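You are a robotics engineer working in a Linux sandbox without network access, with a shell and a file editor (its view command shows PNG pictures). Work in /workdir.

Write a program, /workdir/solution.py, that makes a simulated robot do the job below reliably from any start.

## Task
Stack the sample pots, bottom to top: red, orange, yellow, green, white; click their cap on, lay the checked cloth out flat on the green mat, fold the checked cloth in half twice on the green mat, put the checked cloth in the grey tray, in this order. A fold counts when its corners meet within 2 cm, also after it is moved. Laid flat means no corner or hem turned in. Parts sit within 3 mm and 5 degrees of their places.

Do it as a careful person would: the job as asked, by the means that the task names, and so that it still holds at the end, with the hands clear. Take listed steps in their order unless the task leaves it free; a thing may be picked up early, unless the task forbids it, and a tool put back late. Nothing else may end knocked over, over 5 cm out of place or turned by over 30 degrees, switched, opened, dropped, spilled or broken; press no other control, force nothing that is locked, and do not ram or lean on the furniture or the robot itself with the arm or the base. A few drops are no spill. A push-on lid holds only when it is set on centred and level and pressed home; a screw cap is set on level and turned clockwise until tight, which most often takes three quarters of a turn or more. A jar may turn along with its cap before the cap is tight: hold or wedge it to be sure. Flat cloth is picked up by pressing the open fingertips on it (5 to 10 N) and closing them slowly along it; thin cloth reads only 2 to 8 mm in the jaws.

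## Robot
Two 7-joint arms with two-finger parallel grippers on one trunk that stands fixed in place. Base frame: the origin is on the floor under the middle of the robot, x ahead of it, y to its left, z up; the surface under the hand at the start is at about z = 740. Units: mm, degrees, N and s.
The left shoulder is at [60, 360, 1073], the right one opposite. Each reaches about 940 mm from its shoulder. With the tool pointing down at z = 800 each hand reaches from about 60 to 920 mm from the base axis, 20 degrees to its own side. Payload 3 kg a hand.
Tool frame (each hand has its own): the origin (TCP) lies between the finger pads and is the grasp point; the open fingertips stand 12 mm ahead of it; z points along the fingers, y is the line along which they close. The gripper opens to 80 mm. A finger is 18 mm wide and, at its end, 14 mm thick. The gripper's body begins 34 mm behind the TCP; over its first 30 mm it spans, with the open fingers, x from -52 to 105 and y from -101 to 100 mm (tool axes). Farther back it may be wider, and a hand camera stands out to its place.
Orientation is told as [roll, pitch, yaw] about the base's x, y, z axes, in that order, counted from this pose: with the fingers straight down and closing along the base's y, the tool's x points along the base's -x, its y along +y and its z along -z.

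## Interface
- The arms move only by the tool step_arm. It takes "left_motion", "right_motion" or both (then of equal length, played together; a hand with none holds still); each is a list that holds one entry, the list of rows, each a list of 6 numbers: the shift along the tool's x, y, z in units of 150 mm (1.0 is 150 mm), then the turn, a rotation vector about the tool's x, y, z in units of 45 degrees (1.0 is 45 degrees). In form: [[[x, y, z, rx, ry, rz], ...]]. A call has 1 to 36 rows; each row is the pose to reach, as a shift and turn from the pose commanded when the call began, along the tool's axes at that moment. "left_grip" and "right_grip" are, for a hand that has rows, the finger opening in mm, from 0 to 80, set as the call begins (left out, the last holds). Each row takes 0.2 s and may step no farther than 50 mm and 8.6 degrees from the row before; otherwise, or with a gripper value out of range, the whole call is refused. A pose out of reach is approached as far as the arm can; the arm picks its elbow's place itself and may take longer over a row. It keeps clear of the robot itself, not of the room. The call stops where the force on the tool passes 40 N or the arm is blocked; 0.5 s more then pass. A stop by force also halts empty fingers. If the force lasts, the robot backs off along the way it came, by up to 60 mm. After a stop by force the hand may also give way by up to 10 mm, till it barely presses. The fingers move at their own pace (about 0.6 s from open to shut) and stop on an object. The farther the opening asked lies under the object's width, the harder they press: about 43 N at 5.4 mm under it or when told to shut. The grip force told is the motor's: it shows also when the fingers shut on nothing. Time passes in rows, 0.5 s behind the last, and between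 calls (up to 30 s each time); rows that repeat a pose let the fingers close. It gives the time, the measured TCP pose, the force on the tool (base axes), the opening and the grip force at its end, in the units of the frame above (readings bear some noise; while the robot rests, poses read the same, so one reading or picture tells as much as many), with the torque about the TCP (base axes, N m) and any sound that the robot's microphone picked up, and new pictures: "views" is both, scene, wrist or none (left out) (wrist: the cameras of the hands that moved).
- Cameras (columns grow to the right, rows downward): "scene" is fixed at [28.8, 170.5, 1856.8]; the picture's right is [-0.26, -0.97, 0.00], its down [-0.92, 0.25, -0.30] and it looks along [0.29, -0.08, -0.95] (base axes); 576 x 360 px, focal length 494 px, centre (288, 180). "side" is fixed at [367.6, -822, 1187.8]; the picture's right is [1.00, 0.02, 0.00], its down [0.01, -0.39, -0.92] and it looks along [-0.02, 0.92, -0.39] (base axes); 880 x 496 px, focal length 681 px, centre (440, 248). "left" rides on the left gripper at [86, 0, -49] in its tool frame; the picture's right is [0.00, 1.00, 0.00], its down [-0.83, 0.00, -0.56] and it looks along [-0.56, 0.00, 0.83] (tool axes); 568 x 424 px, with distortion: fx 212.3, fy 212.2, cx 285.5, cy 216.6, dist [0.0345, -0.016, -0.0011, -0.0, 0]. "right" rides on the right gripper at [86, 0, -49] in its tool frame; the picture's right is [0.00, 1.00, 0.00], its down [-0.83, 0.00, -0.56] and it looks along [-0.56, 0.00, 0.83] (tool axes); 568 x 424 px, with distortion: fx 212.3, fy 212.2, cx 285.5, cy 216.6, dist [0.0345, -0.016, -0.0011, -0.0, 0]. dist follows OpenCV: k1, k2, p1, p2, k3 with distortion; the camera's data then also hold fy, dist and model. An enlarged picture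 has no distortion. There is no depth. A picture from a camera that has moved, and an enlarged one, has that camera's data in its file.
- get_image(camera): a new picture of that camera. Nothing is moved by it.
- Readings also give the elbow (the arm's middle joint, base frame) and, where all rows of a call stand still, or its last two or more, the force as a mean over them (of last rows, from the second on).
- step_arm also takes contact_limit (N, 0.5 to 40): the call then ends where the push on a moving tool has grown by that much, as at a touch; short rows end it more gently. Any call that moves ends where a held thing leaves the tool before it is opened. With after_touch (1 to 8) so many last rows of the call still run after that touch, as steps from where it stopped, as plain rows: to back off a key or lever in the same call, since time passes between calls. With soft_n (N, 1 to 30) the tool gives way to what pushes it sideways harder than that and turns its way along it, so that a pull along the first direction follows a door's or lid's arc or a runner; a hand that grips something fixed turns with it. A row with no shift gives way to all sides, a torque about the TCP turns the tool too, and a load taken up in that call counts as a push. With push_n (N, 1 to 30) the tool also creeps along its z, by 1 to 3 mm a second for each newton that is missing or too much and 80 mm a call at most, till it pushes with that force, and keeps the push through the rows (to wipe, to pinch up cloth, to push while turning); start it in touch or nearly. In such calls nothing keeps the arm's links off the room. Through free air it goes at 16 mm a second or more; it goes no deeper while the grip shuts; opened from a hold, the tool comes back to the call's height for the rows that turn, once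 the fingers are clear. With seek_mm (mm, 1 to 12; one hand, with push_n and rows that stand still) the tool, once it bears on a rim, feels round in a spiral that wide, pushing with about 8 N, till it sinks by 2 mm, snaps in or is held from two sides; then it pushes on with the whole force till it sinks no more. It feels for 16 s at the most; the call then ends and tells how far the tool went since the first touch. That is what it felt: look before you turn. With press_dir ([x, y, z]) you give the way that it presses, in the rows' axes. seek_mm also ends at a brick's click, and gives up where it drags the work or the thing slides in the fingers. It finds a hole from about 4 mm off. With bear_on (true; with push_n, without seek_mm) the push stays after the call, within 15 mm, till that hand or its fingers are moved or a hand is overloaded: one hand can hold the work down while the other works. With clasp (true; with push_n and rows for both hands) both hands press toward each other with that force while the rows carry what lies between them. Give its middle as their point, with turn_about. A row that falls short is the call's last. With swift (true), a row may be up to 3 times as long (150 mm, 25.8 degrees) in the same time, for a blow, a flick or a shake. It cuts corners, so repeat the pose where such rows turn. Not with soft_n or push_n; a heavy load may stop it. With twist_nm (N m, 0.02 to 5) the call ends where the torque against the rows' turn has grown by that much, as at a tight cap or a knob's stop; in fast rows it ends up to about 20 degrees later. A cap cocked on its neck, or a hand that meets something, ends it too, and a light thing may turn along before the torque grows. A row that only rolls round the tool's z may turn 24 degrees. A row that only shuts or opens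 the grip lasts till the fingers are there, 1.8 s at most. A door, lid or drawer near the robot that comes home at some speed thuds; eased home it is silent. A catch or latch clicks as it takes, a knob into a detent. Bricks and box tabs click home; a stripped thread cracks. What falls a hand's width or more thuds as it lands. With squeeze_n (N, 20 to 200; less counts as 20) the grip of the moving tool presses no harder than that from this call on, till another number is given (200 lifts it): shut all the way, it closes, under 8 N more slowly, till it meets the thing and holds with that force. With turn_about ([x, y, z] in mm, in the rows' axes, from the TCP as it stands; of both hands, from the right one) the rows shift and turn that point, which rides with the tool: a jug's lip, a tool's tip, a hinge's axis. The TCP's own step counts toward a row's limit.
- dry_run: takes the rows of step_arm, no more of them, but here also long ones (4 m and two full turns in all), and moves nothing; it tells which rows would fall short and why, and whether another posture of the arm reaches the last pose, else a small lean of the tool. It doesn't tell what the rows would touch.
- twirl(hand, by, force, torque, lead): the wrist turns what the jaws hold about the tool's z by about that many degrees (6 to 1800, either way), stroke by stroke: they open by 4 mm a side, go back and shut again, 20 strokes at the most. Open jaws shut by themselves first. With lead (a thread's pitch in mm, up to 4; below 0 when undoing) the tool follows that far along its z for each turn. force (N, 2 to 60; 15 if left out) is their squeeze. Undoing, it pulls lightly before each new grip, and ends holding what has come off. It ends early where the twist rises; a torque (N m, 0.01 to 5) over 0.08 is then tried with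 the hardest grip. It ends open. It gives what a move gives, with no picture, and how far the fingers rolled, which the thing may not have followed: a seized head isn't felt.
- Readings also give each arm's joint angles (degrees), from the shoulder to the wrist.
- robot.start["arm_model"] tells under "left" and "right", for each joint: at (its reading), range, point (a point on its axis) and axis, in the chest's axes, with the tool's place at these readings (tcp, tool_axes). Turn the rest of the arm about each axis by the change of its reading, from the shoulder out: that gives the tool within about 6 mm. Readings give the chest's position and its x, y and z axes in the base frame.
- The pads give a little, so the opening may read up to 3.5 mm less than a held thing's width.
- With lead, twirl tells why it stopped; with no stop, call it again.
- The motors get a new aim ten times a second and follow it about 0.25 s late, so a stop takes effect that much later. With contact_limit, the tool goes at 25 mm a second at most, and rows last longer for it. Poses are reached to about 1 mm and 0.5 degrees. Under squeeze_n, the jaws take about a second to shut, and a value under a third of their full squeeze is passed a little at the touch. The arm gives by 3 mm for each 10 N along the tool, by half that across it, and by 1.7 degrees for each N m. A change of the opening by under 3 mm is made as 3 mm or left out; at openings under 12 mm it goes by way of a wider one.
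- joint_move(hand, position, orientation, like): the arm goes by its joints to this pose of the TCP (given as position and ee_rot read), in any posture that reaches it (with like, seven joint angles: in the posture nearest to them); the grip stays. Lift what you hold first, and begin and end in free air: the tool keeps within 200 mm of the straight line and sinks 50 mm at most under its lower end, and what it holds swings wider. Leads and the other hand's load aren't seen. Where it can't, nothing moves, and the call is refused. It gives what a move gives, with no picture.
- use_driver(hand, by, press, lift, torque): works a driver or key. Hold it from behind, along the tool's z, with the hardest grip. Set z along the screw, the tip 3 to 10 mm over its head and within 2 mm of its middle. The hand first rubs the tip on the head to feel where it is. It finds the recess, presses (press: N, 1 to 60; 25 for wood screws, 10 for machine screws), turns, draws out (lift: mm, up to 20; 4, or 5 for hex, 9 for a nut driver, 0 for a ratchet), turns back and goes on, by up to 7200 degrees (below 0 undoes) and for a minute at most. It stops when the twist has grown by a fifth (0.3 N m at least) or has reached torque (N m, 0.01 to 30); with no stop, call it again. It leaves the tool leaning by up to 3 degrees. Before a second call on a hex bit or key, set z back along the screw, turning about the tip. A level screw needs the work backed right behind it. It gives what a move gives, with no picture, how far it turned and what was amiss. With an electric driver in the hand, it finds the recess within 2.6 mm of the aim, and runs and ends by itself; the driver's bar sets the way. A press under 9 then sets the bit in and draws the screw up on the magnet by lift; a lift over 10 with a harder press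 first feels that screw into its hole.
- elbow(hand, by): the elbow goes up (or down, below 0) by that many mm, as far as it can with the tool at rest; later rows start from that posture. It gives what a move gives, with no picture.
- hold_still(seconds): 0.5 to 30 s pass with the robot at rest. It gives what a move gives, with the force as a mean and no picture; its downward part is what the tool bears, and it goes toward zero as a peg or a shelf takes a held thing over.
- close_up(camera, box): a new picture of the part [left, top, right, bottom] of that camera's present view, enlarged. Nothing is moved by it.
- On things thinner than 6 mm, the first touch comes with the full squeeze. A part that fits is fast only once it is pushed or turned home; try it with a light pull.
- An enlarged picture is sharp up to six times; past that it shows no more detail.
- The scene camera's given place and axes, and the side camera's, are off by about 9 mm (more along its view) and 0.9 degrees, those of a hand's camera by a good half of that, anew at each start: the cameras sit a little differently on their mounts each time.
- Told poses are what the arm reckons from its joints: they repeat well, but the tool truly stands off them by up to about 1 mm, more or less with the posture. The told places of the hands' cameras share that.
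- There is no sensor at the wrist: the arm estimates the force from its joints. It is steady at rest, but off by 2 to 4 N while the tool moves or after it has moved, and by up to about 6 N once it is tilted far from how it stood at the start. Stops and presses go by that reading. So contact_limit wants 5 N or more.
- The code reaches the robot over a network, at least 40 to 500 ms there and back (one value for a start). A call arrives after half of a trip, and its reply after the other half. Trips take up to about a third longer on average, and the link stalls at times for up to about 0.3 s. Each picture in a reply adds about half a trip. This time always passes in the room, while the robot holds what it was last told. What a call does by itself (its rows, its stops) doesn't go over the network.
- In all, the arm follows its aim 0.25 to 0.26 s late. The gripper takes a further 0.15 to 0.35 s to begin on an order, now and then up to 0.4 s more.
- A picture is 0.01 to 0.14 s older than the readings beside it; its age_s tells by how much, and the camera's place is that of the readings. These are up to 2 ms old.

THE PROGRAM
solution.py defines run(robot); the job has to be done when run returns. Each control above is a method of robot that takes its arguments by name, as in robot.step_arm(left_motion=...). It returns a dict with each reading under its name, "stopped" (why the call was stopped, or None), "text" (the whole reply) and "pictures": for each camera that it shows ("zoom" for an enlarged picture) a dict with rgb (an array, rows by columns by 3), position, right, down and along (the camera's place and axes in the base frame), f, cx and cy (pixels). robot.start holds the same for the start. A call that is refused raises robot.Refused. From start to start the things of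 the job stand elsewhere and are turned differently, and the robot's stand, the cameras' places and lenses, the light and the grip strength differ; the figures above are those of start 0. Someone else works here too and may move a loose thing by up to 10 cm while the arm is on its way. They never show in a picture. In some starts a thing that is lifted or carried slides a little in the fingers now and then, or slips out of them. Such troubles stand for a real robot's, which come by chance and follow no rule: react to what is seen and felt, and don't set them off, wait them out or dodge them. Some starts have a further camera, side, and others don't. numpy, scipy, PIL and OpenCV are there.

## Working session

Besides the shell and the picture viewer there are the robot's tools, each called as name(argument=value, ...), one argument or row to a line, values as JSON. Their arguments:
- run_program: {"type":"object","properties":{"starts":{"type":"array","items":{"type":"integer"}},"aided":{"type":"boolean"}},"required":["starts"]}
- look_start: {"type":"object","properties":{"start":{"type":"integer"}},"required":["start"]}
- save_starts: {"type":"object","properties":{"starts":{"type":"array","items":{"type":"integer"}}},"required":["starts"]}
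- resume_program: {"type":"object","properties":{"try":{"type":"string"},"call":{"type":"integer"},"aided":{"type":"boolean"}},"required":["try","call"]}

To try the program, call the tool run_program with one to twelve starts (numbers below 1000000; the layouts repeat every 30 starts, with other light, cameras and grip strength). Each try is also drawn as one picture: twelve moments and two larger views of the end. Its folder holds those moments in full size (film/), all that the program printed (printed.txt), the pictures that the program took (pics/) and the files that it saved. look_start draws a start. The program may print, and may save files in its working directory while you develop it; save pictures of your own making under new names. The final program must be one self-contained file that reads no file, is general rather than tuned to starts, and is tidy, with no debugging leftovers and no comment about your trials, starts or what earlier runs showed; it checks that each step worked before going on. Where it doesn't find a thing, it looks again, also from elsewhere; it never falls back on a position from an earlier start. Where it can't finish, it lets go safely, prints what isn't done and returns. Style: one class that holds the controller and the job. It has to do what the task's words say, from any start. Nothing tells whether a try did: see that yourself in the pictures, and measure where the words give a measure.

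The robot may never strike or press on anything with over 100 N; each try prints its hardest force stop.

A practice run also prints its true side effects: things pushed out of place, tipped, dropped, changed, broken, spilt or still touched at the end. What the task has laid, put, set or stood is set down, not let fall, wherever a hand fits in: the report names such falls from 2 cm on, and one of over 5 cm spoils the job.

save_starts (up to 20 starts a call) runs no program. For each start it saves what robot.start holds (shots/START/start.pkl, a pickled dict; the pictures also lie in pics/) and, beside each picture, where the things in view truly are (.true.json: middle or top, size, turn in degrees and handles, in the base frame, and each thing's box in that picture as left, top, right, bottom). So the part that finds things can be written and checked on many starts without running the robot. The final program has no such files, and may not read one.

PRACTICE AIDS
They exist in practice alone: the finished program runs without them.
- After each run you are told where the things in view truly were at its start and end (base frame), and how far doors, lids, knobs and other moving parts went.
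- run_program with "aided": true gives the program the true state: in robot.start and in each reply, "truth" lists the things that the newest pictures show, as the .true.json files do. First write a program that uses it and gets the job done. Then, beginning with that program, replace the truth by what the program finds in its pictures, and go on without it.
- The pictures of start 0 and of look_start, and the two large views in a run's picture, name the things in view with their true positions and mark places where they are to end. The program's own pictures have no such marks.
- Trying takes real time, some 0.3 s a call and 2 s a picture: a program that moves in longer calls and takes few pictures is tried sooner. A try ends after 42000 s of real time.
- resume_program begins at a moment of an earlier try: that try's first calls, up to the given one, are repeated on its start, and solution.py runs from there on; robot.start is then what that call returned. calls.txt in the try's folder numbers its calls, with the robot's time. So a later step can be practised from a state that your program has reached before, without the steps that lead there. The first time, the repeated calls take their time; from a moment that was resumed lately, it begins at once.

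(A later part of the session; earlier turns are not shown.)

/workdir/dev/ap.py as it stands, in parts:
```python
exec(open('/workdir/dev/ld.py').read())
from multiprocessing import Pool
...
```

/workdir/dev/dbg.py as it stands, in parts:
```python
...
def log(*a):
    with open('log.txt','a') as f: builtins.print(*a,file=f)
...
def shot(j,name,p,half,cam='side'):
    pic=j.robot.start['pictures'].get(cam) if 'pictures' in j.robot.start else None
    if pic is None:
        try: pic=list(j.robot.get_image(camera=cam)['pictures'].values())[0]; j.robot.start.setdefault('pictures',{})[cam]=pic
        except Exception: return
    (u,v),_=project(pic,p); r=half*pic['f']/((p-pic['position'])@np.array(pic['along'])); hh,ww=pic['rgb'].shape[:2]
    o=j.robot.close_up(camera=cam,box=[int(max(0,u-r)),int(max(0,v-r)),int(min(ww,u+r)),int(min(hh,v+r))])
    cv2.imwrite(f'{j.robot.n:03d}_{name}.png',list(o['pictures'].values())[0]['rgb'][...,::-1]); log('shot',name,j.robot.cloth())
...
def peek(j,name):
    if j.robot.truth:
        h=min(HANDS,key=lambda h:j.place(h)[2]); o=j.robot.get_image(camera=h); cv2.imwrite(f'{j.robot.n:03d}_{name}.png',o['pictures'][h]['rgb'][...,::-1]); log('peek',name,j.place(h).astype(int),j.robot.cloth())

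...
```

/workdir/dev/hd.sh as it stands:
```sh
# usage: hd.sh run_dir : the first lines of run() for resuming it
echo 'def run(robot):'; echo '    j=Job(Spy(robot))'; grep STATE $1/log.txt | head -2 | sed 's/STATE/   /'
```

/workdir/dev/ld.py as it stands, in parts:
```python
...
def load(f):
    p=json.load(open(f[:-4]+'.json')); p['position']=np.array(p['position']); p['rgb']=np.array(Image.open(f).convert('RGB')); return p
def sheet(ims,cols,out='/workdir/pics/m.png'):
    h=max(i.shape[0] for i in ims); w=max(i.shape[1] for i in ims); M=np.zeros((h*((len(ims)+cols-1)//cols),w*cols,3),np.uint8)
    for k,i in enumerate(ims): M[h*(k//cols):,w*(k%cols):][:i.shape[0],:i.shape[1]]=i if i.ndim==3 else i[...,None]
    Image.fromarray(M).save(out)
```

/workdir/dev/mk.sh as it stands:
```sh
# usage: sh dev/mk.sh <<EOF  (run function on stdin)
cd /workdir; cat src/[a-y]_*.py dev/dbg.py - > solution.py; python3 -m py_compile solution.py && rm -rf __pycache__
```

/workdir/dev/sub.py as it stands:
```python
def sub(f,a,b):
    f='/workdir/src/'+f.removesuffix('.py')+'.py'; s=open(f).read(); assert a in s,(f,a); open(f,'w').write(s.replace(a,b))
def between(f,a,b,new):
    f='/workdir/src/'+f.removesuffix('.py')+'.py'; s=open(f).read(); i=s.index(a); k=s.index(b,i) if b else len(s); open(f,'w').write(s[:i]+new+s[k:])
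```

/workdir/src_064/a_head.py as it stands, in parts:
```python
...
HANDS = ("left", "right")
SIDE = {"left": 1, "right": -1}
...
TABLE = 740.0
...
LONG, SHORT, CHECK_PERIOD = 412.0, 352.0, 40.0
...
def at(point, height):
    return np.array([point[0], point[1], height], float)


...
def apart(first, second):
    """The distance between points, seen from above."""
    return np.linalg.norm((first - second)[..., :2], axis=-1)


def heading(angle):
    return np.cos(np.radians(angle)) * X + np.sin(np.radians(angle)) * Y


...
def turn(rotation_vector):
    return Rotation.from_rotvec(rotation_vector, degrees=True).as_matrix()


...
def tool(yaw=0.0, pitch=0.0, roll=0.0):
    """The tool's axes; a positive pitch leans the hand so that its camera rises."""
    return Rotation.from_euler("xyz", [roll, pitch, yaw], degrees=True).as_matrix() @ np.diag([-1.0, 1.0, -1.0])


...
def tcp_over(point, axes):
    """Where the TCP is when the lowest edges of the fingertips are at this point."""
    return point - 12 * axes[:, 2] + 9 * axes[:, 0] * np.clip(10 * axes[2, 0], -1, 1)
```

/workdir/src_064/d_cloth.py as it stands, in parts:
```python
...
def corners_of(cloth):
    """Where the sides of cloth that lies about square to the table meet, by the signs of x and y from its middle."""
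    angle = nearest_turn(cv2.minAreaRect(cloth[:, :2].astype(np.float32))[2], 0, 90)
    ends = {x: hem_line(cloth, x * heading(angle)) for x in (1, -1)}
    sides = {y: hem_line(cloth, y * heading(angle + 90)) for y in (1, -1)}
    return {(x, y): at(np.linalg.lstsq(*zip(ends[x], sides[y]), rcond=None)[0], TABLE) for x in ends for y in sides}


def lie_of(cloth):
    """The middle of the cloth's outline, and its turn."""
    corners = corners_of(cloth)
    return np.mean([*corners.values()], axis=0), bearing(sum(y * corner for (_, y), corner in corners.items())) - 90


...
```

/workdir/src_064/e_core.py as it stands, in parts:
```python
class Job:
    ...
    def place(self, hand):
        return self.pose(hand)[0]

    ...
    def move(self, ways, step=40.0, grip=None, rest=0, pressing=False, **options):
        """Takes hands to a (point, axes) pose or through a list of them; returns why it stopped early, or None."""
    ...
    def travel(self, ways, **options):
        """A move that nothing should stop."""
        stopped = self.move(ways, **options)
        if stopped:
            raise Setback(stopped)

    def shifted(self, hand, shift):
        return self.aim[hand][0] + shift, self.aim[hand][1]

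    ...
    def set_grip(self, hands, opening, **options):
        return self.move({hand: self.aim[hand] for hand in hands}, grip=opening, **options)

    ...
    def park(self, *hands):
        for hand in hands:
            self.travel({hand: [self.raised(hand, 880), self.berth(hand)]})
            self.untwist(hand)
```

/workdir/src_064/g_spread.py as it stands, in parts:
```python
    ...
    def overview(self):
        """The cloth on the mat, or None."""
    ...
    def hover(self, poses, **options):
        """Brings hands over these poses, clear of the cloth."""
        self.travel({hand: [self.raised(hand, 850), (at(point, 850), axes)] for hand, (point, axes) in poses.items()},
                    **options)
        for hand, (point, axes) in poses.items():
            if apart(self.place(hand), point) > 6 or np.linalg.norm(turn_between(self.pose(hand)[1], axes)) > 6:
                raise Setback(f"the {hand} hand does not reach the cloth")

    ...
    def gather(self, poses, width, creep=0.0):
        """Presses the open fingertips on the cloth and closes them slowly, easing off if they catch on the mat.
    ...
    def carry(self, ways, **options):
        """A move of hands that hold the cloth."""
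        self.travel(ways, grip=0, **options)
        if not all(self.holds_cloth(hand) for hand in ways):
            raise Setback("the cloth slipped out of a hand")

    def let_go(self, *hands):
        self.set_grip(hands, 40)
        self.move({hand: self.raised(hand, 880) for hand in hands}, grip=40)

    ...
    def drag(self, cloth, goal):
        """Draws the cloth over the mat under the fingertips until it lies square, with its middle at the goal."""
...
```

resume_program(
  try="064_start136",
  call=287,
  aided=true,
)

```text
start 136: the program ran to its end; ended at 595 s after 56 calls; force stops 0; side effects: none; picture: runs/065_start136/film.png
truly, at the start (base frame, mm): red sample pot middle [397.0, -31.0, 760.0], turned -163.0 degrees; orange sample pot middle [289.0, -220.0, 760.0], turned -153.0 degrees; yellow sample pot middle [384.0, -216.0, 760.0], turned -90.0 degrees; green sample pot middle [391.0, -137.0, 760.0], turned -91.0 degrees; white sample pot middle [282.0, -48.0, 760.0], turned 66.0 degrees; black pot cap middle [309.0, -134.0, 748.0], turned 173.0 degrees; checked cloth middle [507.0, 256.0, 763.0], its own corners [[469.0, 211.0, 741.0], [535.0, 159.0, 741.0], [453.0, 227.0, 758.0], [421.0, 381.0, 741.0]], 19% lying open; green mat top [498.0, 295.0, 740.0], turned -90.0 degrees; grey tray top [573.0, -145.0, 744.0], turned -90.0 degrees; grey tray middle [573.0, -145.0, 755.0], turned -90.0 degrees; yellow t-shirt middle [391.0, 745.0, 770.0], its own corners (two of the hem, then the upper outer ends) [[314.0, 766.0, 742.0], [380.0, 716.0, 744.0], [379.0, 659.0, 741.0], [336.0, 834.0, 741.0]], the middle of its top edge [490.0, 720.0, 749.0], 17% lying open
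truly, at the end (base frame, mm): red sample pot middle [751.0, -218.0, 760.0], turned 145.0 degrees; orange sample pot middle [751.0, -218.0, 794.0], turned 157.0 degrees; yellow sample pot middle [752.0, -217.0, 828.0], turned -171.0 degrees; green sample pot middle [751.0, -217.0, 862.0], turned -141.0 degrees; white sample pot middle [751.0, -216.0, 896.0], turned 16.0 degrees; black pot cap middle [751.0, -216.0, 919.0], turned 123.0 degrees; checked cloth middle [398.0, 31.0, 749.0], its own corners [[333.0, 43.0, 741.0], [301.0, 106.0, 741.0], [304.0, 114.0, 741.0], [313.0, 116.0, 751.0]], 24% lying open; green mat top [498.0, 295.0, 740.0], turned -90.0 degrees; grey tray top [573.0, -146.0, 744.0], turned -90.0 degrees; grey tray middle [573.0, -146.0, 755.0], turned -90.0 degrees
```

```bash
cd /workdir; d=$(ls -d runs/065*); echo $d; ls $d; grep -v "gather<" $d/log.txt | cut -c1-230
```

```text
runs/065_start136
002_see_cloth.pkl
003_see_cloth.pkl
015_pinched.png
019_hang.png
021_low.png
028_see_cloth.pkl
029_see_cloth.pkl
043_pinched.png
046_hang.png
048_low.png
055_see_cloth.pkl
056_see_cloth.pkl
calls.txt
film
film.png
log.txt
pics
printed.txt
solution.py
#1 500.6 overview<run l[ 556.5  293.1 1130.5] [-0.2 24.1  0. ] F-2.3 o69.9 g0 j3=-4 
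cloth 1.012 [420 409 355 353] 0.998 [6, 5, 4] [[339, 67, 746], [691, 60, 741], [691, 467, 749], [344, 469, 749]] 0.98 top750 d[347, 352, 402, 407, 532, 536]
#4 505.2 hover<efold l[515.4 461.7 850.6] [-0.2 -0.1 90. ] F-1.7 o39.8 g0 j3=-14 r[515.2  77.2 850.1] [ 0.   0.2 90.2] F-0.1 o39.8 g0 j3=26 
#5 506.8 press<gather l[515.1 461.6 766.7] [-0.1 -0.2 89.8] F-1.3 o39.8 g0 j3=-8 r[515.2  78.1 766.4] [ 0.  0. 90.] F-0.2 o39.8 g0 j3=21 
#6 509.5 press<gather l[515.4 461.5 754.4] [-0.1 -0.2 89.8] F0.8 o40.0 g0 j3=-8 stopped in row 11 (left hand): 
#7 512.5 press<gather r[516.   78.4 754.1] [ 0.  0. 90.] F1.0 o39.8 g0 j3=21 stopped in row 12 (right hand): 
#8 513.7 press<gather l[515.2 461.3 754. ] [-0.1 -0.3 89.8] F8.2 o40.0 g0 j3=-8 r[515.1  78.  753.7] [-0.1  0.  90. ] F3.9 o39.8 g0 j3=21 
peek pinched [514  77 753] [[356, 60, 745], [673, 59, 741], [673, 471, 749], [364, 472, 749]] 0.9 top760 d[309, 317, 412, 412, 515, 519]
#16 525.5 carry<efold l[515.  460.4 937.1] [ 0.  -0.1 90. ] F-3.1 o2.3 g28 j3=-17 r[514.8  76.8 937.6] [ 0.   0.1 90. ] F-0.8 o2.3 g28 j3=30 
#17 527.9 carry<efold l[409.5 461.3 937.7] [-0.1 -0.1 90. ] F-1.3 o2.3 g28 j3=-17 r[409.2  77.8 937. ] [ 0.   0.1 90. ] F-0.3 o2.3 g28 j3=34 
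shot hang [[391, 62, 764], [412, 61, 762], [407, 470, 763], [392, 472, 768]] 0.08 top939 d[15, 21, 408, 409, 410, 411]
#20 533.0 carry<efold l[625.7 462.  762.5] [-0.1 -0.1 90. ] F-0.6 o2.5 g28 j3=-10 r[625.5  77.9 762. ] [ 0.1  0.  90.1] F1.7 o2.3 g28 j3=20 
shot low [[465, 60, 745], [470, 60, 743], [470, 472, 741], [470, 472, 755]] 0.5 top764 d[5, 14, 412, 412, 412, 412]
#22 534.3 efold<run l[625.6 462.2 761.2] [-0.1 -0.1 90. ] F-0.4 o15.4 g0 j3=-10 r[625.4  77.7 761.8] [ 0.1  0.1 90.1] F0.5 o15.4 g0 j3=20 
#23 537.1 efold<run l[655.8 461.6 782.1] [-0.1 -0.1 90. ] F-0.5 o15.4 g0 j3=-11 r[655.5  78.3 781.6] [ 0.1  0.1 90. ] F0.5 o15.4 g0 j3=20 
#24 538.3 let_go<efold l[655.9 461.7 782.1] [-0.1 -0.1 90. ] F-0.5 o40.5 g0 j3=-11 r[655.6  78.4 781.6] [ 0.1  0.1 90. ] F0.4 o40.5 g0 j3=20 
#25 539.4 let_go<efold l[655.3 461.6 880.1] [-0.1 -0.1 90. ] F1.3 o40.5 g0 j3=-14 r[655.   77.7 879.2] [ 0.1  0.1 90.1] F-0.7 o40.5 g0 j3=23 
#26 543.4 park<efold r[ 473.6 -187.2 1049.8] [0.1 0.  0.1] F0.7 o40.5 g0 j3=15 
#27 546.6 overview<run l[ 556.1  293.6 1129.8] [-0.1 23.6 -0.2] F-3.3 o40.5 g0 j3=0 
cloth 0.526 [421 419 180 184] 0.995 [9, 6, 3] [[464, 60, 745], [470, 60, 743], [470, 472, 741], [470, 471, 755]] 0.51 top755 d[6, 14, 411, 411, 412, 412]
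#30 550.0 hover<efold l[549.9 268.  849.9] [ 0.1 -0.1  0.2] F0.6 o50.6 g0 j3=1 
#31 551.4 press<gather l[550.7 268.1 766.3] [ 0.1 -0.1  0.2] F-1.3 o50.6 g0 j3=1 
#32 553.9 press<gather l[550.7 268.3 754.6] [ 0.  -0.1  0.3] F-0.8 o50.6 g0 j3=1 stopped in row 10 (left hand): 
#33 555.1 press<gather l[550.5 268.1 754.2] [ 0.  -0.2  0.3] F6.6 o50.4 g0 j3=1 
peek pinched [550 267 754] [[455, 95, 744], [460, 84, 742], [466, 454, 741], [466, 449, 754]] 0.44 top787 d[12, 13, 354, 359, 365, 370]
#44 573.3 carry<efold l[549.4 268.3 962.2] [0.  0.3 0. ] F-1.2 o2.3 g16 j3=2 
#45 576.1 carry<efold l[423.6 185.7 962.8] [0.  0.2 0. ] F-1.4 o2.3 g16 j3=10 
shot hang [[384, 133, 766], [359, 153, 755], [337, 181, 765], [349, 215, 764]] 0.09 top965 d[33, 36, 36, 63, 67, 89]
#47 581.4 carry<efold l[423.1 -55.4 762. ] [0.  0.3 0. ] F-0.7 o2.3 g16 j3=11 
shot low [[335, 43, 741], [302, 106, 741], [305, 113, 741], [314, 116, 751]] 0.23 top794 d[7, 13, 18, 71, 76, 76]
#49 587.1 efold<run l[423.2 -55.1 761.4] [0.  0.3 0. ] F-0.5 o15.4 g0 j3=11 
#50 590.1 efold<run l[422.8 -86.1 782.5] [0.  0.3 0. ] F-3.8 o15.4 g0 j3=12 
#51 591.3 let_go<efold l[422.8 -86.  782.4] [0.  0.3 0. ] F-3.8 o40.5 g0 j3=12 
#52 592.0 let_go<efold l[422.8 -85.6 809.2] [-0.1  0.2  0. ] F-2.0 o40.5 g0 j3=13 left hand out of reach, : row 1 (row 1: the arm would meet the other arm; short by 5.0 mm and 0.0 degrees)
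#53 593.8 park<efold r[ 473.  -187.8 1049.6] [0.1 0.  0.1] F-1.2 o40.5 g0 j3=15 
#54 594.5 overview<run l[423.3 -85.9 809.5] [0.  0.3 0. ] F-1.4 o40.5 g0 j3=13 left hand out of reach, : row 1 (row 1: the arm would meet the other arm; short by 35.0 mm and 0.0 degrees)
cloth 0.193 [241 144 206 132] 0.856 [28, 4, 3] [[333, 43, 741], [301, 106, 741], [304, 114, 741], [313, 116, 751]] 0.24 top794 d[8, 13, 18, 70, 76, 76]
```

```bash
cd /workdir && cat dev/ld.py | head -30; cat > dev/sh.py <<'EOF'
exec(open('/workdir/dev/ld.py').read())
# usage: sh.py width cols dir... : all shots and close views of a lab run
w,cols=int(sys.argv[1]),int(sys.argv[2]); ims=[]
for d in sys.argv[3:]:
  for f in sorted(glob.glob(d+'/[0-9]*')):
    if f.endswith('pkl'):
        p=pickle.load(open(f,'rb'))[0]
        if 'dist' in p or 'see_cloth' not in f: continue
        im=p['rgb']
    elif 'pinched' in f: continue
    else: im=cv2.imread(f)[...,::-1].copy()
    s=min(w/im.shape[1],.8*w/im.shape[0]); im=cv2.resize(im,None,fx=s,fy=s,interpolation=cv2.INTER_AREA)
    cv2.putText(im,d[5:8]+' '+f.split('/')[-1][:-4],(2,12),0,.45,(255,255,0)); ims.append(im)
sheet(ims,cols)
EOF
python dev/sh.py 420 4 runs/065_start136
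```

```text
import glob,pickle,json,sys,time
from PIL import Image
exec(''.join(open(f).read() for f in sorted(glob.glob('/workdir/src/[a-d]_*.py'))))
np.set_printoptions(precision=2,suppress=True,linewidth=200)
def load(f):
    p=json.load(open(f[:-4]+'.json')); p['position']=np.array(p['position']); p['rgb']=np.array(Image.open(f).convert('RGB')); return p
def sheet(ims,cols,out='/workdir/pics/m.png'):
    h=max(i.shape[0] for i in ims); w=max(i.shape[1] for i in ims); M=np.zeros((h*((len(ims)+cols-1)//cols),w*cols,3),np.uint8)
    for k,i in enumerate(ims): M[h*(k//cols):,w*(k%cols):][:i.shape[0],:i.shape[1]]=i if i.ndim==3 else i[...,None]
    Image.fromarray(M).save(out)
```

View /workdir/pics/m.png

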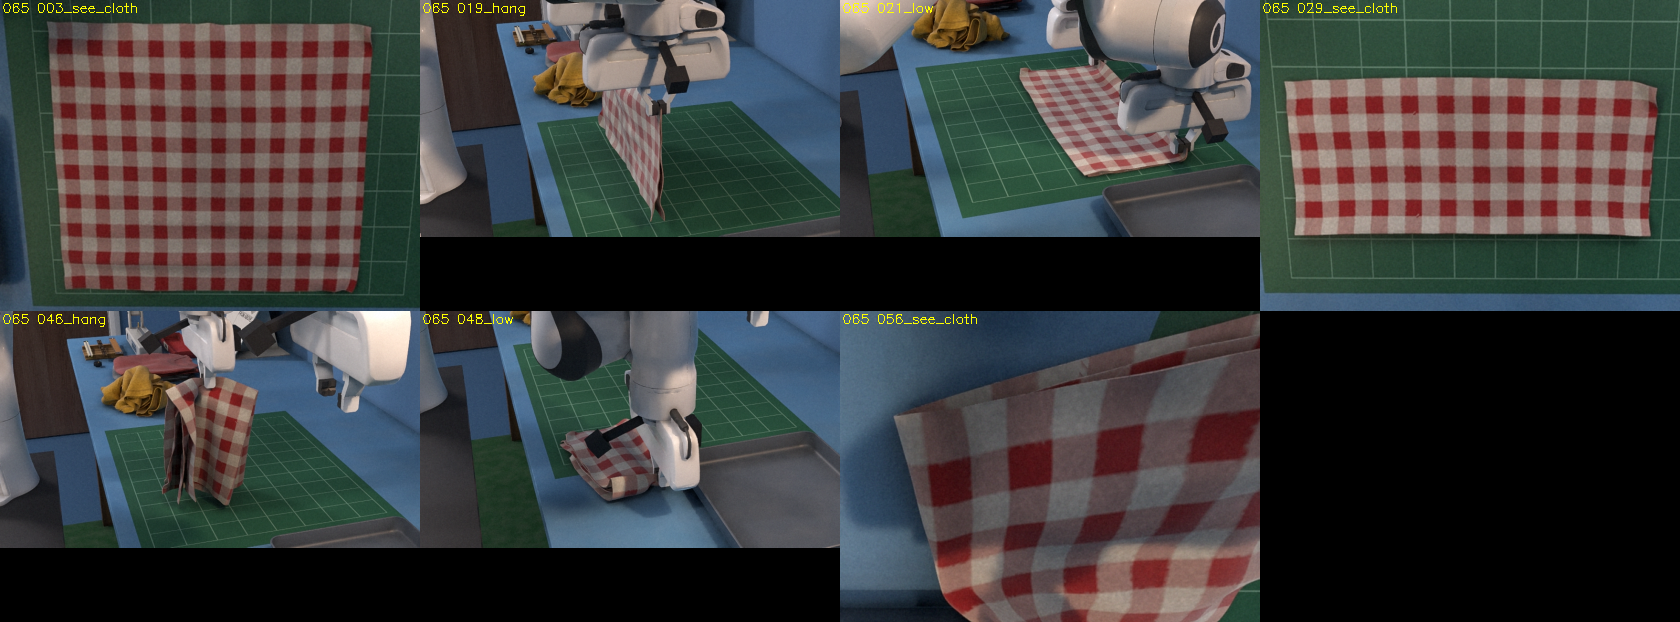

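```bash
cd /workdir && (sh dev/hd.sh runs/064_start136; cat <<'EOF'
    log([ (k['range']) for k in robot.start['arm_model']['right']['joints']] if 'arm_model' in robot.start and 'joints' in robot.start['arm_model']['right'] else str(robot.start.get('arm_model'))[:900])
    for c,ang,pl,pr,flip in [((480,270),112,0,0,0),((480,270),112,-12,-12,0),((480,270),135,-12,-12,0),((480,270),150,-12,-12,0),((450,250),180,-12,-12,0),((450,250),180,0,0,0),((480,270),90,-12,-12,0),((480,150),90,-12,-12,0),((480,270),150,-12,30,1)]:
        def P(d): return {'left':(at(c,850)+d/2*heading(ang),tool(ang-180,pl)),'right':(at(c,850)-d/2*heading(ang),tool(ang-180*flip,pr))}
        j.move(P(260),grip=40); j.move(P(90),step=4)
        log('RES',c,ang,pl,pr,flip,apart(j.place('left'),j.place('right')),j.state['right_joint angles'],j.state['left_joint angles'])
        j.move(P(260))
EOF
) | sh dev/mk.sh
```

```text
(no output)
```

resume_program(
  try="064_start136",
  call=287,
  aided=true,
)

```text
start 136: the program ran to its end; ended at 578 s after 27 calls; force stops 0; side effects: none; picture: runs/066_start136/film.png
truly, at the start (base frame, mm): red sample pot middle [397.0, -31.0, 760.0], turned -163.0 degrees; orange sample pot middle [289.0, -220.0, 760.0], turned -153.0 degrees; yellow sample pot middle [384.0, -216.0, 760.0], turned -90.0 degrees; green sample pot middle [391.0, -137.0, 760.0], turned -91.0 degrees; white sample pot middle [282.0, -48.0, 760.0], turned 66.0 degrees; black pot cap middle [309.0, -134.0, 748.0], turned 173.0 degrees; checked cloth middle [507.0, 256.0, 763.0], its own corners [[469.0, 211.0, 741.0], [535.0, 159.0, 741.0], [453.0, 227.0, 758.0], [421.0, 381.0, 741.0]], 19% lying open; green mat top [498.0, 295.0, 740.0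], turned -90.0 degrees; grey tray top [573.0, -145.0, 744.0], turned -90.0 degrees; grey tray middle [573.0, -145.0, 755.0], turned -90.0 degrees; yellow t-shirt middle [391.0, 745.0, 770.0], its own corners (two of the hem, then the upper outer ends) [[314.0, 766.0, 742.0], [380.0, 716.0, 744.0], [379.0, 659.0, 741.0], [336.0, 834.0, 741.0]], the middle of its top edge [490.0, 720.0, 749.0], 17% lying open
truly, at the end (base frame, mm): red sample pot middle [751.0, -218.0, 760.0], turned 145.0 degrees; orange sample pot middle [751.0, -218.0, 794.0], turned 157.0 degrees; yellow sample pot middle [752.0, -217.0, 828.0], turned -171.0 degrees; green sample pot middle [751.0, -217.0, 862.0], turned -141.0 degrees; white sample pot middle [751.0, -216.0, 896.0], turned 16.0 degrees; black pot cap middle [751.0, -216.0, 919.0], turned 123.0 degrees; checked cloth middle [516.0, 269.0, 741.0], its own corners [[339.0, 67.0, 746.0], [691.0, 60.0, 741.0], [691.0, 467.0, 749.0], [344.0, 469.0, 749.0]], 98% lying open; green mat top [498.0, 295.0, 740.0], turned -90.0 degrees; grey tray top [573.0, -145.0, 744.0], turned -90.0 degrees; grey tray middle [573.0, -145.0, 755.0], turned -90.0 degrees; yellow t-shirt middle [391.0, 745.0, 770.0], its own corners (two of the hem, then the upper outer ends) [[314.0, 766.0, 742.0], [380.0, 716.0, 744.0], [379.0, 659.0, 741.0], [336.0, 834.0, 741.0]], the middle of its top edge [490.0, 720.0, 749.0], 17% lying open
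```

```bash
cd /workdir; d=$(ls -d runs/066*); head -1 $d/log.txt | cut -c1-900; grep -B1 RES $d/log.txt | cut -c1-330
```

```text
{'left': {'at': [-5.5, -28.71, 3.47, 158.55, 2.18, 50.14, -3.83], 'range': [[-164.0, 164.0], [-99.0, 99.0], [-164.0, 164.0], [6.0, 174.0], [-164.0, 164.0], [-33.0, 179.0], [-209.0, 119.0]], 'point': [[60.0, 360.0, 0.0], [60.0, 360.0, 0.0], [-91.1, 345.5, 277.2], [-18.7, 347.4, 316.7], [328.3, 367.6, 133.8], [328.3, 367.6, 133.8], [416.1, 373.5, 26.8]], 'axis': [[0.0, 0.0, -1.0], [-0.0958, 0.9954, 0.0], [0.4782, 0.046, -0.8771], [-0.0428, 0.9987, 0.0291], [-0.7658, -0.0515, 0.641], [-0.0672, 0.9977, -0.0002], [0.0001, 0.0002, 1.0]], 'slides': [False, False, False, False, False, False, False], 'tcp': [416.0, 373.5, -73.2], 'tool_axes': [[-1.0, -0.0004, 0.0001], [-0.0004, 1.0, -0.0002], [-0.0001, -0.0002, -1.0]]}, 'right': {'at': [18.49, 8.47, 4.54, 105.03, -0.75, 66.55, 23.26], 'range': [[-164.0, 164.0], [-99.0, 99.0], [-164.0, 164.0], [6.0, 174.0], [-164.0, 164.0], [-33.0, 179.0], [-209.0
#2 510.2 run<<module> l[461.8 318.5 850. ] [  0.1  -0.1 -68. ] F-1.1 o38.9 g0 j3=69 r[500.1 222.1 850.1] [  0.1  -0.1 112.2] F2.0 o39.8 g0 j3=28 stops so far: 1 stopped in row 22 (left hand): the arm was blocked (hand on the other arm)
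RES (480, 270) 112 0 0 0 103.72969680858034 [32.3, 51.2, 27.8, 79.8, -26.0, 55.4, -46.1] [-67.6, 9.7, 68.8, 154.9, -23.4, 23.2, -45.4]
--
#5 517.5 run<<module> l[462.9 311.7 850.2] [  0.  -11.8 -68. ] F-1.6 o38.9 g0 j3=75 r[496.5 228.4 849.9] [  0.2 -11.8 112. ] F-1.6 o39.8 g0 j3=33 stops so far: 1
RES (480, 270) 112 -12 -12 0 89.82121130334416 [25.8, 51.0, 32.7, 85.8, -20.0, 44.9, -51.4] [-77.1, 15.3, 74.8, 158.1, -14.7, 14.4, -57.2]
--
#8 524.8 run<<module> l[447.4 302.2 850.2] [  0.2 -11.7 -45.1] F0.6 o38.9 g0 j3=80 r[511.4 238.3 850. ] [  0.2 -12.  134.7] F-0.5 o39.8 g0 j3=37 stops so far: 1
RES (480, 270) 135 -12 -12 0 90.43898495670989 [25.5, 57.8, 36.6, 74.1, -22.3, 55.8, -74.8] [-76.6, 8.1, 80.3, 163.2, -2.3, 6.6, -39.9]
--
#11 532.2 run<<module> l[440.8 293.  850.3] [  0.  -11.8 -30. ] F-1.8 o38.9 g0 j3=79 r[519.3 247.3 849.7] [  0.2 -12.1 149.8] F-0.1 o39.8 g0 j3=38 stops so far: 1
RES (480, 270) 150 -12 -12 0 90.83358409751314 [27.9, 62.9, 37.7, 63.9, -23.7, 64.0, -90.3] [-76.4, 6.8, 79.1, 164.5, -18.3, 3.9, -9.9]
--
#14 541.1 run<<module> l[394.7 253.6 850.4] [  0.1 -12.2  -1.2] F-3.2 o38.9 g0 j3=95 r[508.3 247.2 849.8] [ -0.1 -12.1 178. ] F-0.3 o39.8 g0 j3=29 stops so far: 2 stopped in row 23 (left hand): the arm was blocked (arm near the other arm)
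RES (450, 250) 180 -12 -12 0 113.7801388643906 [35.1, 62.7, 29.3, 57.9, -17.1, 71.2, -120.1] [-55.0, -35.9, 94.8, 162.9, 83.9, 27.6, -37.9]
--
#17 547.2 run<<module> l[356.3 249.5 850.4] [0.1 0.  0. ] F-3.4 o38.9 g0 j3=87 r[543.6 250.1 850.2] [  0.1   0.1 180. ] F0.1 o39.8 g0 j3=58 stops so far: 3 stopped in row 11 (left hand): the arm was blocked (arm near the other arm)
RES (450, 250) 180 0 0 0 187.30096102262797 [23.5, 74.1, 58.4, 56.2, -58.4, 74.6, -109.2] [-48.2, -39.7, 86.6, 165.0, 69.6, 42.8, -25.8]
--
#20 558.0 run<<module> l[479.5 328.1 849.8] [  0.  -11.8 -90. ] F-1.8 o38.9 g0 j3=146 r[479.5 212.9 850.7] [ -0.1 -11.7  90. ] F0.4 o39.8 g0 j3=54 stops so far: 4 stopped in row 20 (left hand): the arm was blocked (arm near the other arm)
RES (480, 270) 90 -12 -12 0 115.20000000000002 [8.7, 58.2, 53.9, 93.3, -51.6, 46.5, -10.8] [-141.0, -6.8, 145.9, 150.7, 35.9, 27.2, -117.5]
--
#23 565.3 run<<module> l[479.8 194.3 849.9] [  0.  -11.7 -90. ] F-3.2 o38.9 g0 j3=140 r[480.1 105.4 849.8] [  0.  -12.   89.9] F-1.5 o39.8 g0 j3=57 stops so far: 4
RES (480, 150) 90 -12 -12 0 88.9005061852856 [-8.3, 49.7, 57.0, 113.2, -52.7, 38.7, -12.3] [-116.7, -11.7, 140.1, 146.3, 44.4, 26.5, -106.0]
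--
#26 576.6 run<<module> l[440.4 291.8 849.6] [  0.2 -12.1 -30.3] F-2.0 o38.9 g0 j3=102 r[520.9 248.5 850.5] [  0.3  29.9 -29.8] F-0.4 o39.8 g0 j3=32 stops so far: 4
RES (480, 270) 150 -12 30 1 91.40645491430023 [29.3, 65.9, 32.0, 56.3, 0.0, 69.3, 75.5] [-80.7, -13.7, 102.5, 158.7, 68.4, 15.7, -72.7]
```

```bash
cd /workdir && python - <<'EOF'
exec(open('dev/sub.py').read())
sub('d_cloth','np.float32))[2], 0, 90)','np.float32))[2], -20, 90)')
EOF
cat > dev/lab_e.py <<'EOF'
def efold(self, cloth, first, goal, turned, W=40, inset=16, bias=0, extra=25, low=10, look=True, lean=-7):
    j=self
    middle, angle = lie_of(cloth)
    if first:
        way, left, half, width = heading(angle), heading(angle + 90), SHORT / 2, LONG
        axes = {hand: tool(angle + 90) for hand in HANDS}
    else:
        way, left, half, width = heading(angle - 90), heading(angle + 180), LONG / 2, SHORT / 2 + 4
        axes = {"left": tool(angle, lean), "right": tool(angle + 180, lean)}
    poses = {hand: (tcp_over(middle + SIDE[hand] * (width / 2 - inset) * left + bias * way, axes[hand]), axes[hand]) for hand in HANDS}
    if not first: self.travel({h: (at(p + 60 * SIDE[h] * left, 900), a) for h, (p, a) in poses.items()})
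    self.hover(poses, grip=W, squeeze_n=200)
    self.gather({h: (*p, way) for h, p in poses.items()}, W)
    peek(j, 'pinched')
    hang, spin = half - W / 2, turn((turned - angle) * Z)
    def st(*stations):
        return {hand: [(goal + spin @ (point - middle + (half / 2 - W / 2 - back) * way) + height * Z, spin @ ax) for back, height in stations] for hand, (point, ax) in poses.items()}
    self.carry({hand: (point + (hang + 30) * Z, ax) for hand, (point, ax) in poses.items()}, step=20)
    self.carry(st((hang + extra + 20, hang + 25)), step=20, rest=3)
    if look: shot(j, 'hang', np.mean([j.place(h) for h in poses], 0) - 90 * Z, 250)
    self.carry(st((hang + extra + 10, hang - 5), (hang + extra - 25, hang - 20), (extra, 22), (0, low)), step=15)
    if look: shot(j, 'low', goal, 200)
    self.set_grip(poses, 15)
    self.move({hand: [self.shifted(hand, a * spin @ way + r * Z) for a, r in ((10, 0), (16, 4), (30, 4), (30, 20))] for hand in poses}, step=5, grip=15)
    self.let_go(*poses)
    self.park("right")
EOF
(cat dev/lab_e.py; sh dev/hd.sh runs/064_start136; cat <<'EOF'
    efold(j,j.overview(),True,at((490,260),TABLE),-45)
    efold(j,j.overview(),False,at((450,170),TABLE),-35,W=50)
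    j.drag(j.overview(),at((403,127),TABLE))
    j.overview()
EOF
) | sh dev/mk.sh; cat > dev/l.sh <<'EOF'
cd /workdir; d=$(ls -d runs/* | tail -1); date; grep -E "cloth |peek|shot|SETB|reach|block|limit|Trace|carry|short" $d/log.txt | cut -c1-${1:-200}; tail -3 $d/printed.txt; python dev/sh.py 420 4 $d
EOF
```

```text
(no output)
```

resume_program(
  try="064_start136",
  call=287,
  aided=true,
)

```text
start 136: the program crashed; ended at 554 s after 32 calls; force stops 0; side effects: none; picture: runs/067_start136/film.png
truly, at the start (base frame, mm): red sample pot middle [397.0, -31.0, 760.0], turned -163.0 degrees; orange sample pot middle [289.0, -220.0, 760.0], turned -153.0 degrees; yellow sample pot middle [384.0, -216.0, 760.0], turned -90.0 degrees; green sample pot middle [391.0, -137.0, 760.0], turned -91.0 degrees; white sample pot middle [282.0, -48.0, 760.0], turned 66.0 degrees; black pot cap middle [309.0, -134.0, 748.0], turned 173.0 degrees; checked cloth middle [507.0, 256.0, 763.0], its own corners [[469.0, 211.0, 741.0], [535.0, 159.0, 741.0], [453.0, 227.0, 758.0], [421.0, 381.0, 741.0]], 19% lying open; green mat top [498.0, 295.0, 740.0], turned -90.0 degrees; grey tray top [573.0, -145.0, 744.0], turned -90.0 degrees; grey tray middle [573.0, -145.0, 755.0], turned -90.0 degrees; yellow t-shirt middle [391.0, 745.0, 770.0], its own corners (two of the hem, then the upper outer ends) [[314.0, 766.0, 742.0], [380.0, 716.0, 744.0], [379.0, 659.0, 741.0], [336.0, 834.0, 741.0]], the middle of its top edge [490.0, 720.0, 749.0], 17% lying open
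truly, at the end (base frame, mm): red sample pot middle [751.0, -218.0, 760.0], turned 145.0 degrees; orange sample pot middle [751.0, -218.0, 794.0], turned 157.0 degrees; yellow sample pot middle [752.0, -217.0, 828.0], turned -171.0 degrees; green sample pot middle [751.0, -217.0, 862.0], turned -141.0 degrees; white sample pot middle [751.0, -216.0, 896.0], turned 16.0 degrees; black pot cap middle [751.0, -216.0, 919.0], turned 123.0 degrees; checked cloth middle [486.0, 265.0, 743.0], its own corners [[283.0, 180.0, 741.0], [333.0, 144.0, 741.0], [574.0, 466.0, 741.0], [571.0, 464.0, 755.0]], 51% lying open; green mat top [498.0, 295.0, 740.0], turned -90.0 degrees; grey tray top [573.0, -145.0, 744.0], turned -90.0 degrees; grey tray middle [573.0, -145.0, 755.0], turned -90.0 degrees; yellow t-shirt middle [391.0, 745.0, 770.0], its own corners (two of the hem, then the upper outer ends) [[314.0, 766.0, 742.0], [380.0, 716.0, 744.0], [379.0, 659.0, 741.0], [336.0, 834.0, 741.0]], the middle of its top edge [490.0, 720.0, 749.0], 17% lying open
Traceback (most recent call last):
  File "solution.py", line 1387, in run
    efold(j,j.overview(),False,at((450,170),TABLE),-35,W=50)
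    ~~~~~^^^^^^^^^^^^^^^^^^^^^^^^^^^^^^^^^^^^^^^^^^^^^^^^^^^
  File "solution.py", line 1368, in efold
    self.gather({h: (*p, way) for h, p in poses.items()}, W)
    ~~~~~~~~~~~^^^^^^^^^^^^^^^^^^^^^^^^^^^^^^^^^^^^^^^^^^^^^
  File "solution.py", line 856, in gather
    pressed, relief = self.press({hand: pose[:2] for hand, pose in poses.items()}, 3), 0
                      ~~~~~~~~~~^^^^^^^^^^^^^^^^^^^^^^^^^^^^^^^^^^^^^^^^^^^^^^^^^^^^^
  File "solution.py", line 843, in press
    self.travel({hand: (point + 14 * Z, axes) for hand, (point, axes) in poses.items()}, step=25)
    ~~~~~~~~~~~^^^^^^^^^^^^^^^^^^^^^^^^^^^^^^^^^^^^^^^^^^^^^^^^^^^^^^^^^^^^^^^^^^^^^^^^^^^^^^^^^^
  File "solution.py", line 581, in travel
    raise Setback(stopped)
<run_path>.Setback: stopped in row 3 (left hand): the arm was blocked (arm near the other arm); the commanded pose is now the measured one
```

```bash
sh /workdir/dev/l.sh 260
```

```text
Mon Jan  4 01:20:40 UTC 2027
cloth 1.011 [420 409 355 352] 0.998 [6, 5, 3] [[339, 67, 746], [691, 60, 741], [691, 467, 749], [344, 469, 749]] 0.98 top750 d[347, 352, 402, 407, 532, 536]
peek pinched [515  79 753] [[356, 62, 746], [674, 60, 741], [676, 470, 749], [365, 474, 749]] 0.91 top764 d[311, 318, 410, 412, 516, 518]
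#16 524.5 carry<efold l[515.7 459.5 938. ] [ 0.2  0.3 89.9] F0.3 o2.3 g28 j3=-16 r[515.1  78.1 937.2] [ 0.1  0.1 90.2] F-1.5 o2.3 g28 j3=30 
#17 528.7 carry<efold l[530.4 488.5 933.5] [-0.2  0.1 45.2] F0.9 o2.3 g28 j3=-17 r[261.  219.5 932.2] [ 0.  -0.1 45.1] F0.7 o2.3 g28 j3=29 
shot hang [[236, 223, 759], [249, 207, 757], [540, 494, 758], [530, 508, 763]] 0.08 top935 d[17, 20, 407, 408, 409, 411]
#20 533.6 carry<efold l[673.  345.9 761.9] [-0.1  0.1 45.2] F-0.5 o2.3 g28 j3=-8 r[403.2  77.1 761.2] [ 0.1 -0.1 45.1] F1.6 o2.3 g27 j3=17 
shot low [[283, 179, 742], [334, 144, 741], [574, 466, 741], [572, 464, 755]] 0.49 top764 d[14, 61, 399, 401, 406, 408]
cloth 0.518 [422 420 184 176] 0.988 [10, 8, 5] [[283, 180, 741], [333, 144, 741], [574, 466, 741], [571, 464, 755]] 0.51 top757 d[14, 61, 399, 402, 404, 408]
#32 554.1 press<gather l[438.4 311.7 825.2] [ -0.3  -6.8 -44.6] F-0.9 o50.4 g0 j3=11 r[533.5 215.8 822.2] [  0.   -6.8 135.6] F0.2 o50.4 g0 j3=27 stops so far: 1 stopped in row 3 (left hand): the arm was blocked (arm near the other arm)
SETBACK stopped in row 3 (left hand): the arm was blocked (arm near the other arm); the commanded pose is now the measured one
  File "solution.py", line 581, in travel
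    raise Setback(stopped)
<run_path>.Setback: stopped in row 3 (left hand): the arm was blocked (arm near the other arm); the commanded pose is now the measured one
```

View /workdir/pics/m.png

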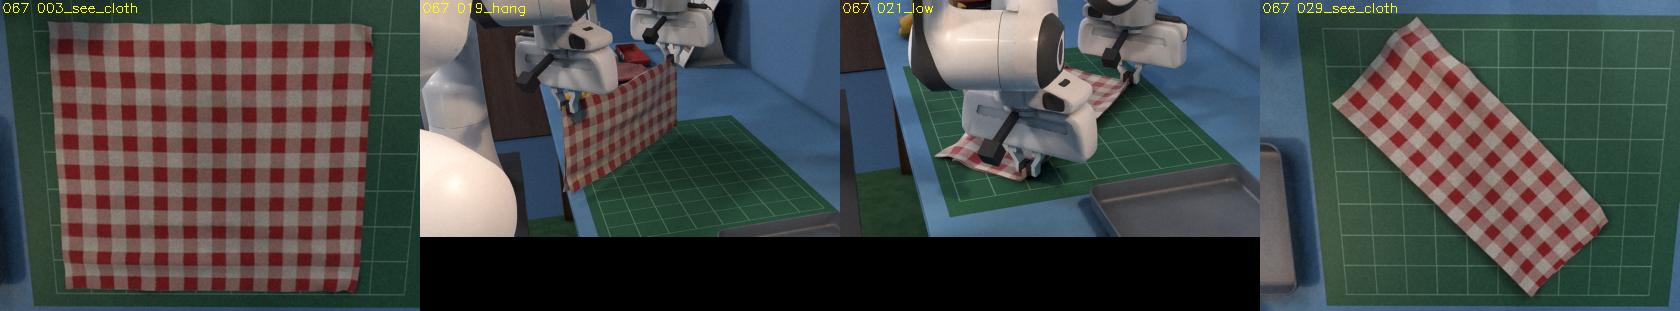

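```bash
cd /workdir && (sh dev/hd.sh runs/064_start136; cat <<'EOF'
    for c,ang,pl,pr in [((490,260),135,-12,-12),((490,260),135,-12,25),((490,260),135,0,25),((490,260),135,25,-12),((490,260),135,25,25),((490,260),135,25,0),((380,100),150,25,25),((380,100),150,-12,25),((380,100),150,25,-12),((400,50),180,25,25),((400,50),180,-12,25),((480,300),135,25,25),((480,300),135,-12,25)]:
        def P(d,z=790): return {'left':(at(c,z)+d/2*heading(ang),tool(ang-180*(pl<=0),pl)),'right':(at(c,z)-d/2*heading(ang),tool(ang-180*(pr>0),pr))}
        j.move(P(330,900),grip=40); j.move(P(250)); j.move(P(140),step=10); a=j.state['left_joint angles'],j.state['right_joint angles']; j.move(P(70),step=4)
        log('RES',c,ang,pl,pr,round(apart(j.place('left'),j.place('right'))),np.array(a).round().astype(int).tolist(),str(j.state['stopped'])[25:85],'meet' in j.state['text'])
        j.move(P(330,900)); j.park('right','left')
EOF
) | sh dev/mk.sh
```

```text
(no output)
```

resume_program(
  try="064_start136",
  call=287,
  aided=true,
)

```text
start 136: the program crashed; ended at 635 s after 53 calls; force stops 2, the hardest at 65 N; side effects: none; picture: runs/068_start136/film.png
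truly, at the start (base frame, mm): red sample pot middle [397.0, -31.0, 760.0], turned -163.0 degrees; orange sample pot middle [289.0, -220.0, 760.0], turned -153.0 degrees; yellow sample pot middle [384.0, -216.0, 760.0], turned -90.0 degrees; green sample pot middle [391.0, -137.0, 760.0], turned -91.0 degrees; white sample pot middle [282.0, -48.0, 760.0], turned 66.0 degrees; black pot cap middle [309.0, -134.0, 748.0], turned 173.0 degrees; checked cloth middle [507.0, 256.0, 763.0], its own corners [[469.0, 211.0, 741.0], [535.0, 159.0, 741.0], [453.0, 227.0, 758.0], [421.0, 381.0, 741.0]], 19% lying open; green mat top [498.0, 295.0, 740.0], turned -90.0 degrees; grey tray top [573.0, -145.0, 744.0], turned -90.0 degrees; grey tray middle [573.0, -145.0, 755.0], turned -90.0 degrees; yellow t-shirt middle [391.0, 745.0, 770.0], its own corners (two of the hem, then the upper outer ends) [[314.0, 766.0, 742.0], [380.0, 716.0, 744.0], [379.0, 659.0, 741.0], [336.0, 834.0, 741.0]], the middle of its top edge [490.0, 720.0, 749.0], 17% lying open
truly, at the end (base frame, mm): red sample pot middle [751.0, -218.0, 760.0], turned 145.0 degrees; orange sample pot middle [751.0, -218.0, 794.0], turned 157.0 degrees; yellow sample pot middle [752.0, -217.0, 828.0], turned -171.0 degrees; green sample pot middle [751.0, -217.0, 862.0], turned -141.0 degrees; white sample pot middle [751.0, -216.0, 896.0], turned 16.0 degrees; black pot cap middle [751.0, -216.0, 919.0], turned 123.0 degrees; checked cloth middle [516.0, 269.0, 741.0], its own corners [[339.0, 67.0, 746.0], [691.0, 60.0, 741.0], [691.0, 467.0, 749.0], [344.0, 469.0, 749.0]], 98% lying open; green mat top [498.0, 295.0, 740.0], turned -90.0 degrees; grey tray top [573.0, -145.0, 744.0], turned -90.0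 degrees; grey tray middle [573.0, -145.0, 755.0], turned -90.0 degrees; yellow t-shirt middle [391.0, 745.0, 770.0], its own corners (two of the hem, then the upper outer ends) [[314.0, 766.0, 742.0], [380.0, 716.0, 744.0], [379.0, 659.0, 741.0], [336.0, 834.0, 741.0]], the middle of its top edge [490.0, 720.0, 749.0], 17% lying open
Traceback (most recent call last):
  File "solution.py", line 1362, in run
    j.move(P(330,900),grip=40); j.move(P(250)); j.move(P(140),step=10); a=j.state['left_joint angles'],j.state['right_joint angles']; j.move(P(70),step=4)
                                                                                                                                      ~~~~~~^^^^^^^^^^^^^^
  File "solution.py", line 566, in move
    self.state = self.robot.step_arm(swift=step == SWIFT, **options)
                 ~~~~~~~~~~~~~~~~~~~^^^^^^^^^^^^^^^^^^^^^^^^^^^^^^^^
  File "solution.py", line 1284, in f
    o=getattr(s.r,name)(**k); s.n+=1; s.note(o)
Refused: row 1 steps farther than a row can; nothing moved
```

```bash
cd /workdir; d=$(ls -d runs/* | tail -1); grep RES $d/log.txt | cut -c1-330
```

```text
RES (490, 260) 135 -12 -12 81 [[153, -17, -150, 162, 3, -5, -46], [28, 61, 28, 74, -16, 50, -82]]  False
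RES (490, 260) 135 -12 25 91 [[152, -17, -148, 162, 5, -5, -48], [31, 60, 20, 73, 10, 51, 81]] nd): the force on the tool passed its limit at 65 N (the rea False
RES (490, 260) 135 0 25 92 [[22, 14, -11, 157, 14, 10, -48], [32, 59, 19, 73, 12, 51, 80]]  False
RES (490, 260) 135 25 -12 93 [[-19, 18, 29, 148, 120, 7, 24], [30, 60, 25, 74, -13, 50, -83]]  False
RES (490, 260) 135 25 25 108 [[-84, -59, 107, 157, 119, 64, 64], [33, 59, 17, 73, 13, 51, 79]] and): the force on the tool passed its limit at 44 N (the re False
RES (490, 260) 135 25 0 100 [[-17, 17, 27, 148, 119, 8, 25], [32, 60, 26, 72, -29, 54, -72]] nd): the arm was blocked (hand on the other arm); the comman False
```

```bash
cd /workdir && d=$(ls -d runs/* | tail -1); tail -14 $d/log.txt | cut -c1-420; tail -3 $d/calls.txt | cut -c1-300
```

```text
#40 609.3 untwist<park l[ 493.6  542.8 1049.7] [ 0.1  0.2 -0.1] F-2.0 o38.9 g0 j3=-22 
#41 613.5 run<<module> l[374.1 376.8 899.7] [  0.2  25.4 135.4] F-2.1 o38.9 g0 j3=26 r[606.5 144.2 902.1] [ -0.1  -0.3 134.9] F0.0 o39.8 g0 j3=30 
#42 615.1 run<<module> l[402.7 347.9 789.7] [  0.2  25.2 135.1] F-2.2 o38.9 g0 j3=25 r[579.  171.5 789.4] [ -0.1   0.2 135.2] F-0.3 o39.8 g0 j3=26 
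#43 616.9 run<<module> l[441.1 308.2 790.4] [  0.2  25.2 135.2] F-1.9 o38.9 g0 j3=27 r[539.7 210.3 789.7] [ -0.2   0.2 135.2] F0.1 o39.8 g0 j3=26 
#44 620.3 run<<module> l[456.3 293.9 788.6] [  0.4  26.2 135.5] F0.4 o38.9 g0 j3=45 r[528.1 224.5 792.4] [ -0.5  -1.7 134.9] F-0.8 o39.8 g0 j3=27  stopped in row 8 (left hand): the arm was blocked (hand on the other arm)
RES (490, 260) 135 25 0 100 [[-17, 17, 27, 148, 119, 8, 25], [32, 60, 26, 72, -29, 54, -72]] nd): the arm was blocked (hand on the other arm); the comman False
#45 621.9 run<<module> l[373.4 376.7 899.8] [ -0.1  24.9 134.9] F-1.6 o38.9 g0 j3=102 r[606.  143.8 900.2] [  0.    0.1 135.2] F0.0 o39.8 g0 j3=29 
#46 626.1 park<run r[ 472.7 -186.3 1051. ] [-0.1 -0.6  0. ] F0.7 o39.8 g0 j3=17 
#47 627.4 park<run l[371.7 375.9 900. ] [  9.6  15.2 138.9] F-2.5 o38.9 g0 j3=82 left hand out of reach, : row 3 (row 3: joint 5, 6 at its end (1 is at the shoulder); short by 2.0 mm and 4.0 degrees) 
#48 630.9 untwist<park l[371.9 375.  899.8] [  9.6  15.2 139. ] F-3.1 o38.9 g0 j3=76 
#49 632.0 run<<module> l[345.  337.1 900.1] [  7.6  16.9 141.3] F-1.6 o38.9 g0 j3=75 r[ 486.7 -127.3 1008.1] [ 1.1  6.8 -8.4] F0.5 o39.8 g0 j3=20 left hand out of reach, : row 2 (row 2: joint 4 at its end (1 is at the shoulder); short by 20.0 mm and 2.0 degrees) 
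#50 632.8 run<<module> l[345.8 334.7 899. ] [  7.6  16.9 141.3] F-1.1 o38.9 g0 j3=75 r[ 487.  -104.   977.7] [  1.5   9.4 -11.2] F0.2 o39.8 g0 j3=21 left hand out of reach, : row 1 (row 1: joint 4 at its end (1 is at the shoulder); short by 29.0 mm and 2.0 degrees) 
#51 633.6 run<<module> l[346.9 331.1 897.6] [  7.7  16.9 141.3] F-0.6 o38.9 g0 j3=75 r[486.  -97.4 969.9] [  1.5  10.  -11.7] F3.4 o39.8 g0 j3=22 left hand out of reach, : row 1 (row 1: joint 4 at its end (1 is at the shoulder); short by 5.0 mm and 0.0 degrees) 
#52 635.1 run<<module> l[348.4 322.1 891.9] [  7.6  16.9 141.8] F-1.5 o38.9 g0 j3=76 r[480.3 -86.7 959.5] [  1.3  10.7 -13.2] F-0.5 o39.8 g0 j3=22 left hand out of reach, : row 4 (row 4: joint 4 at its end (1 is at the shoulder); short by 4.0 mm and 0.0 degrees) 
337 632.8 s step_arm
338 633.6 s step_arm
339 635.1 s step_arm
```

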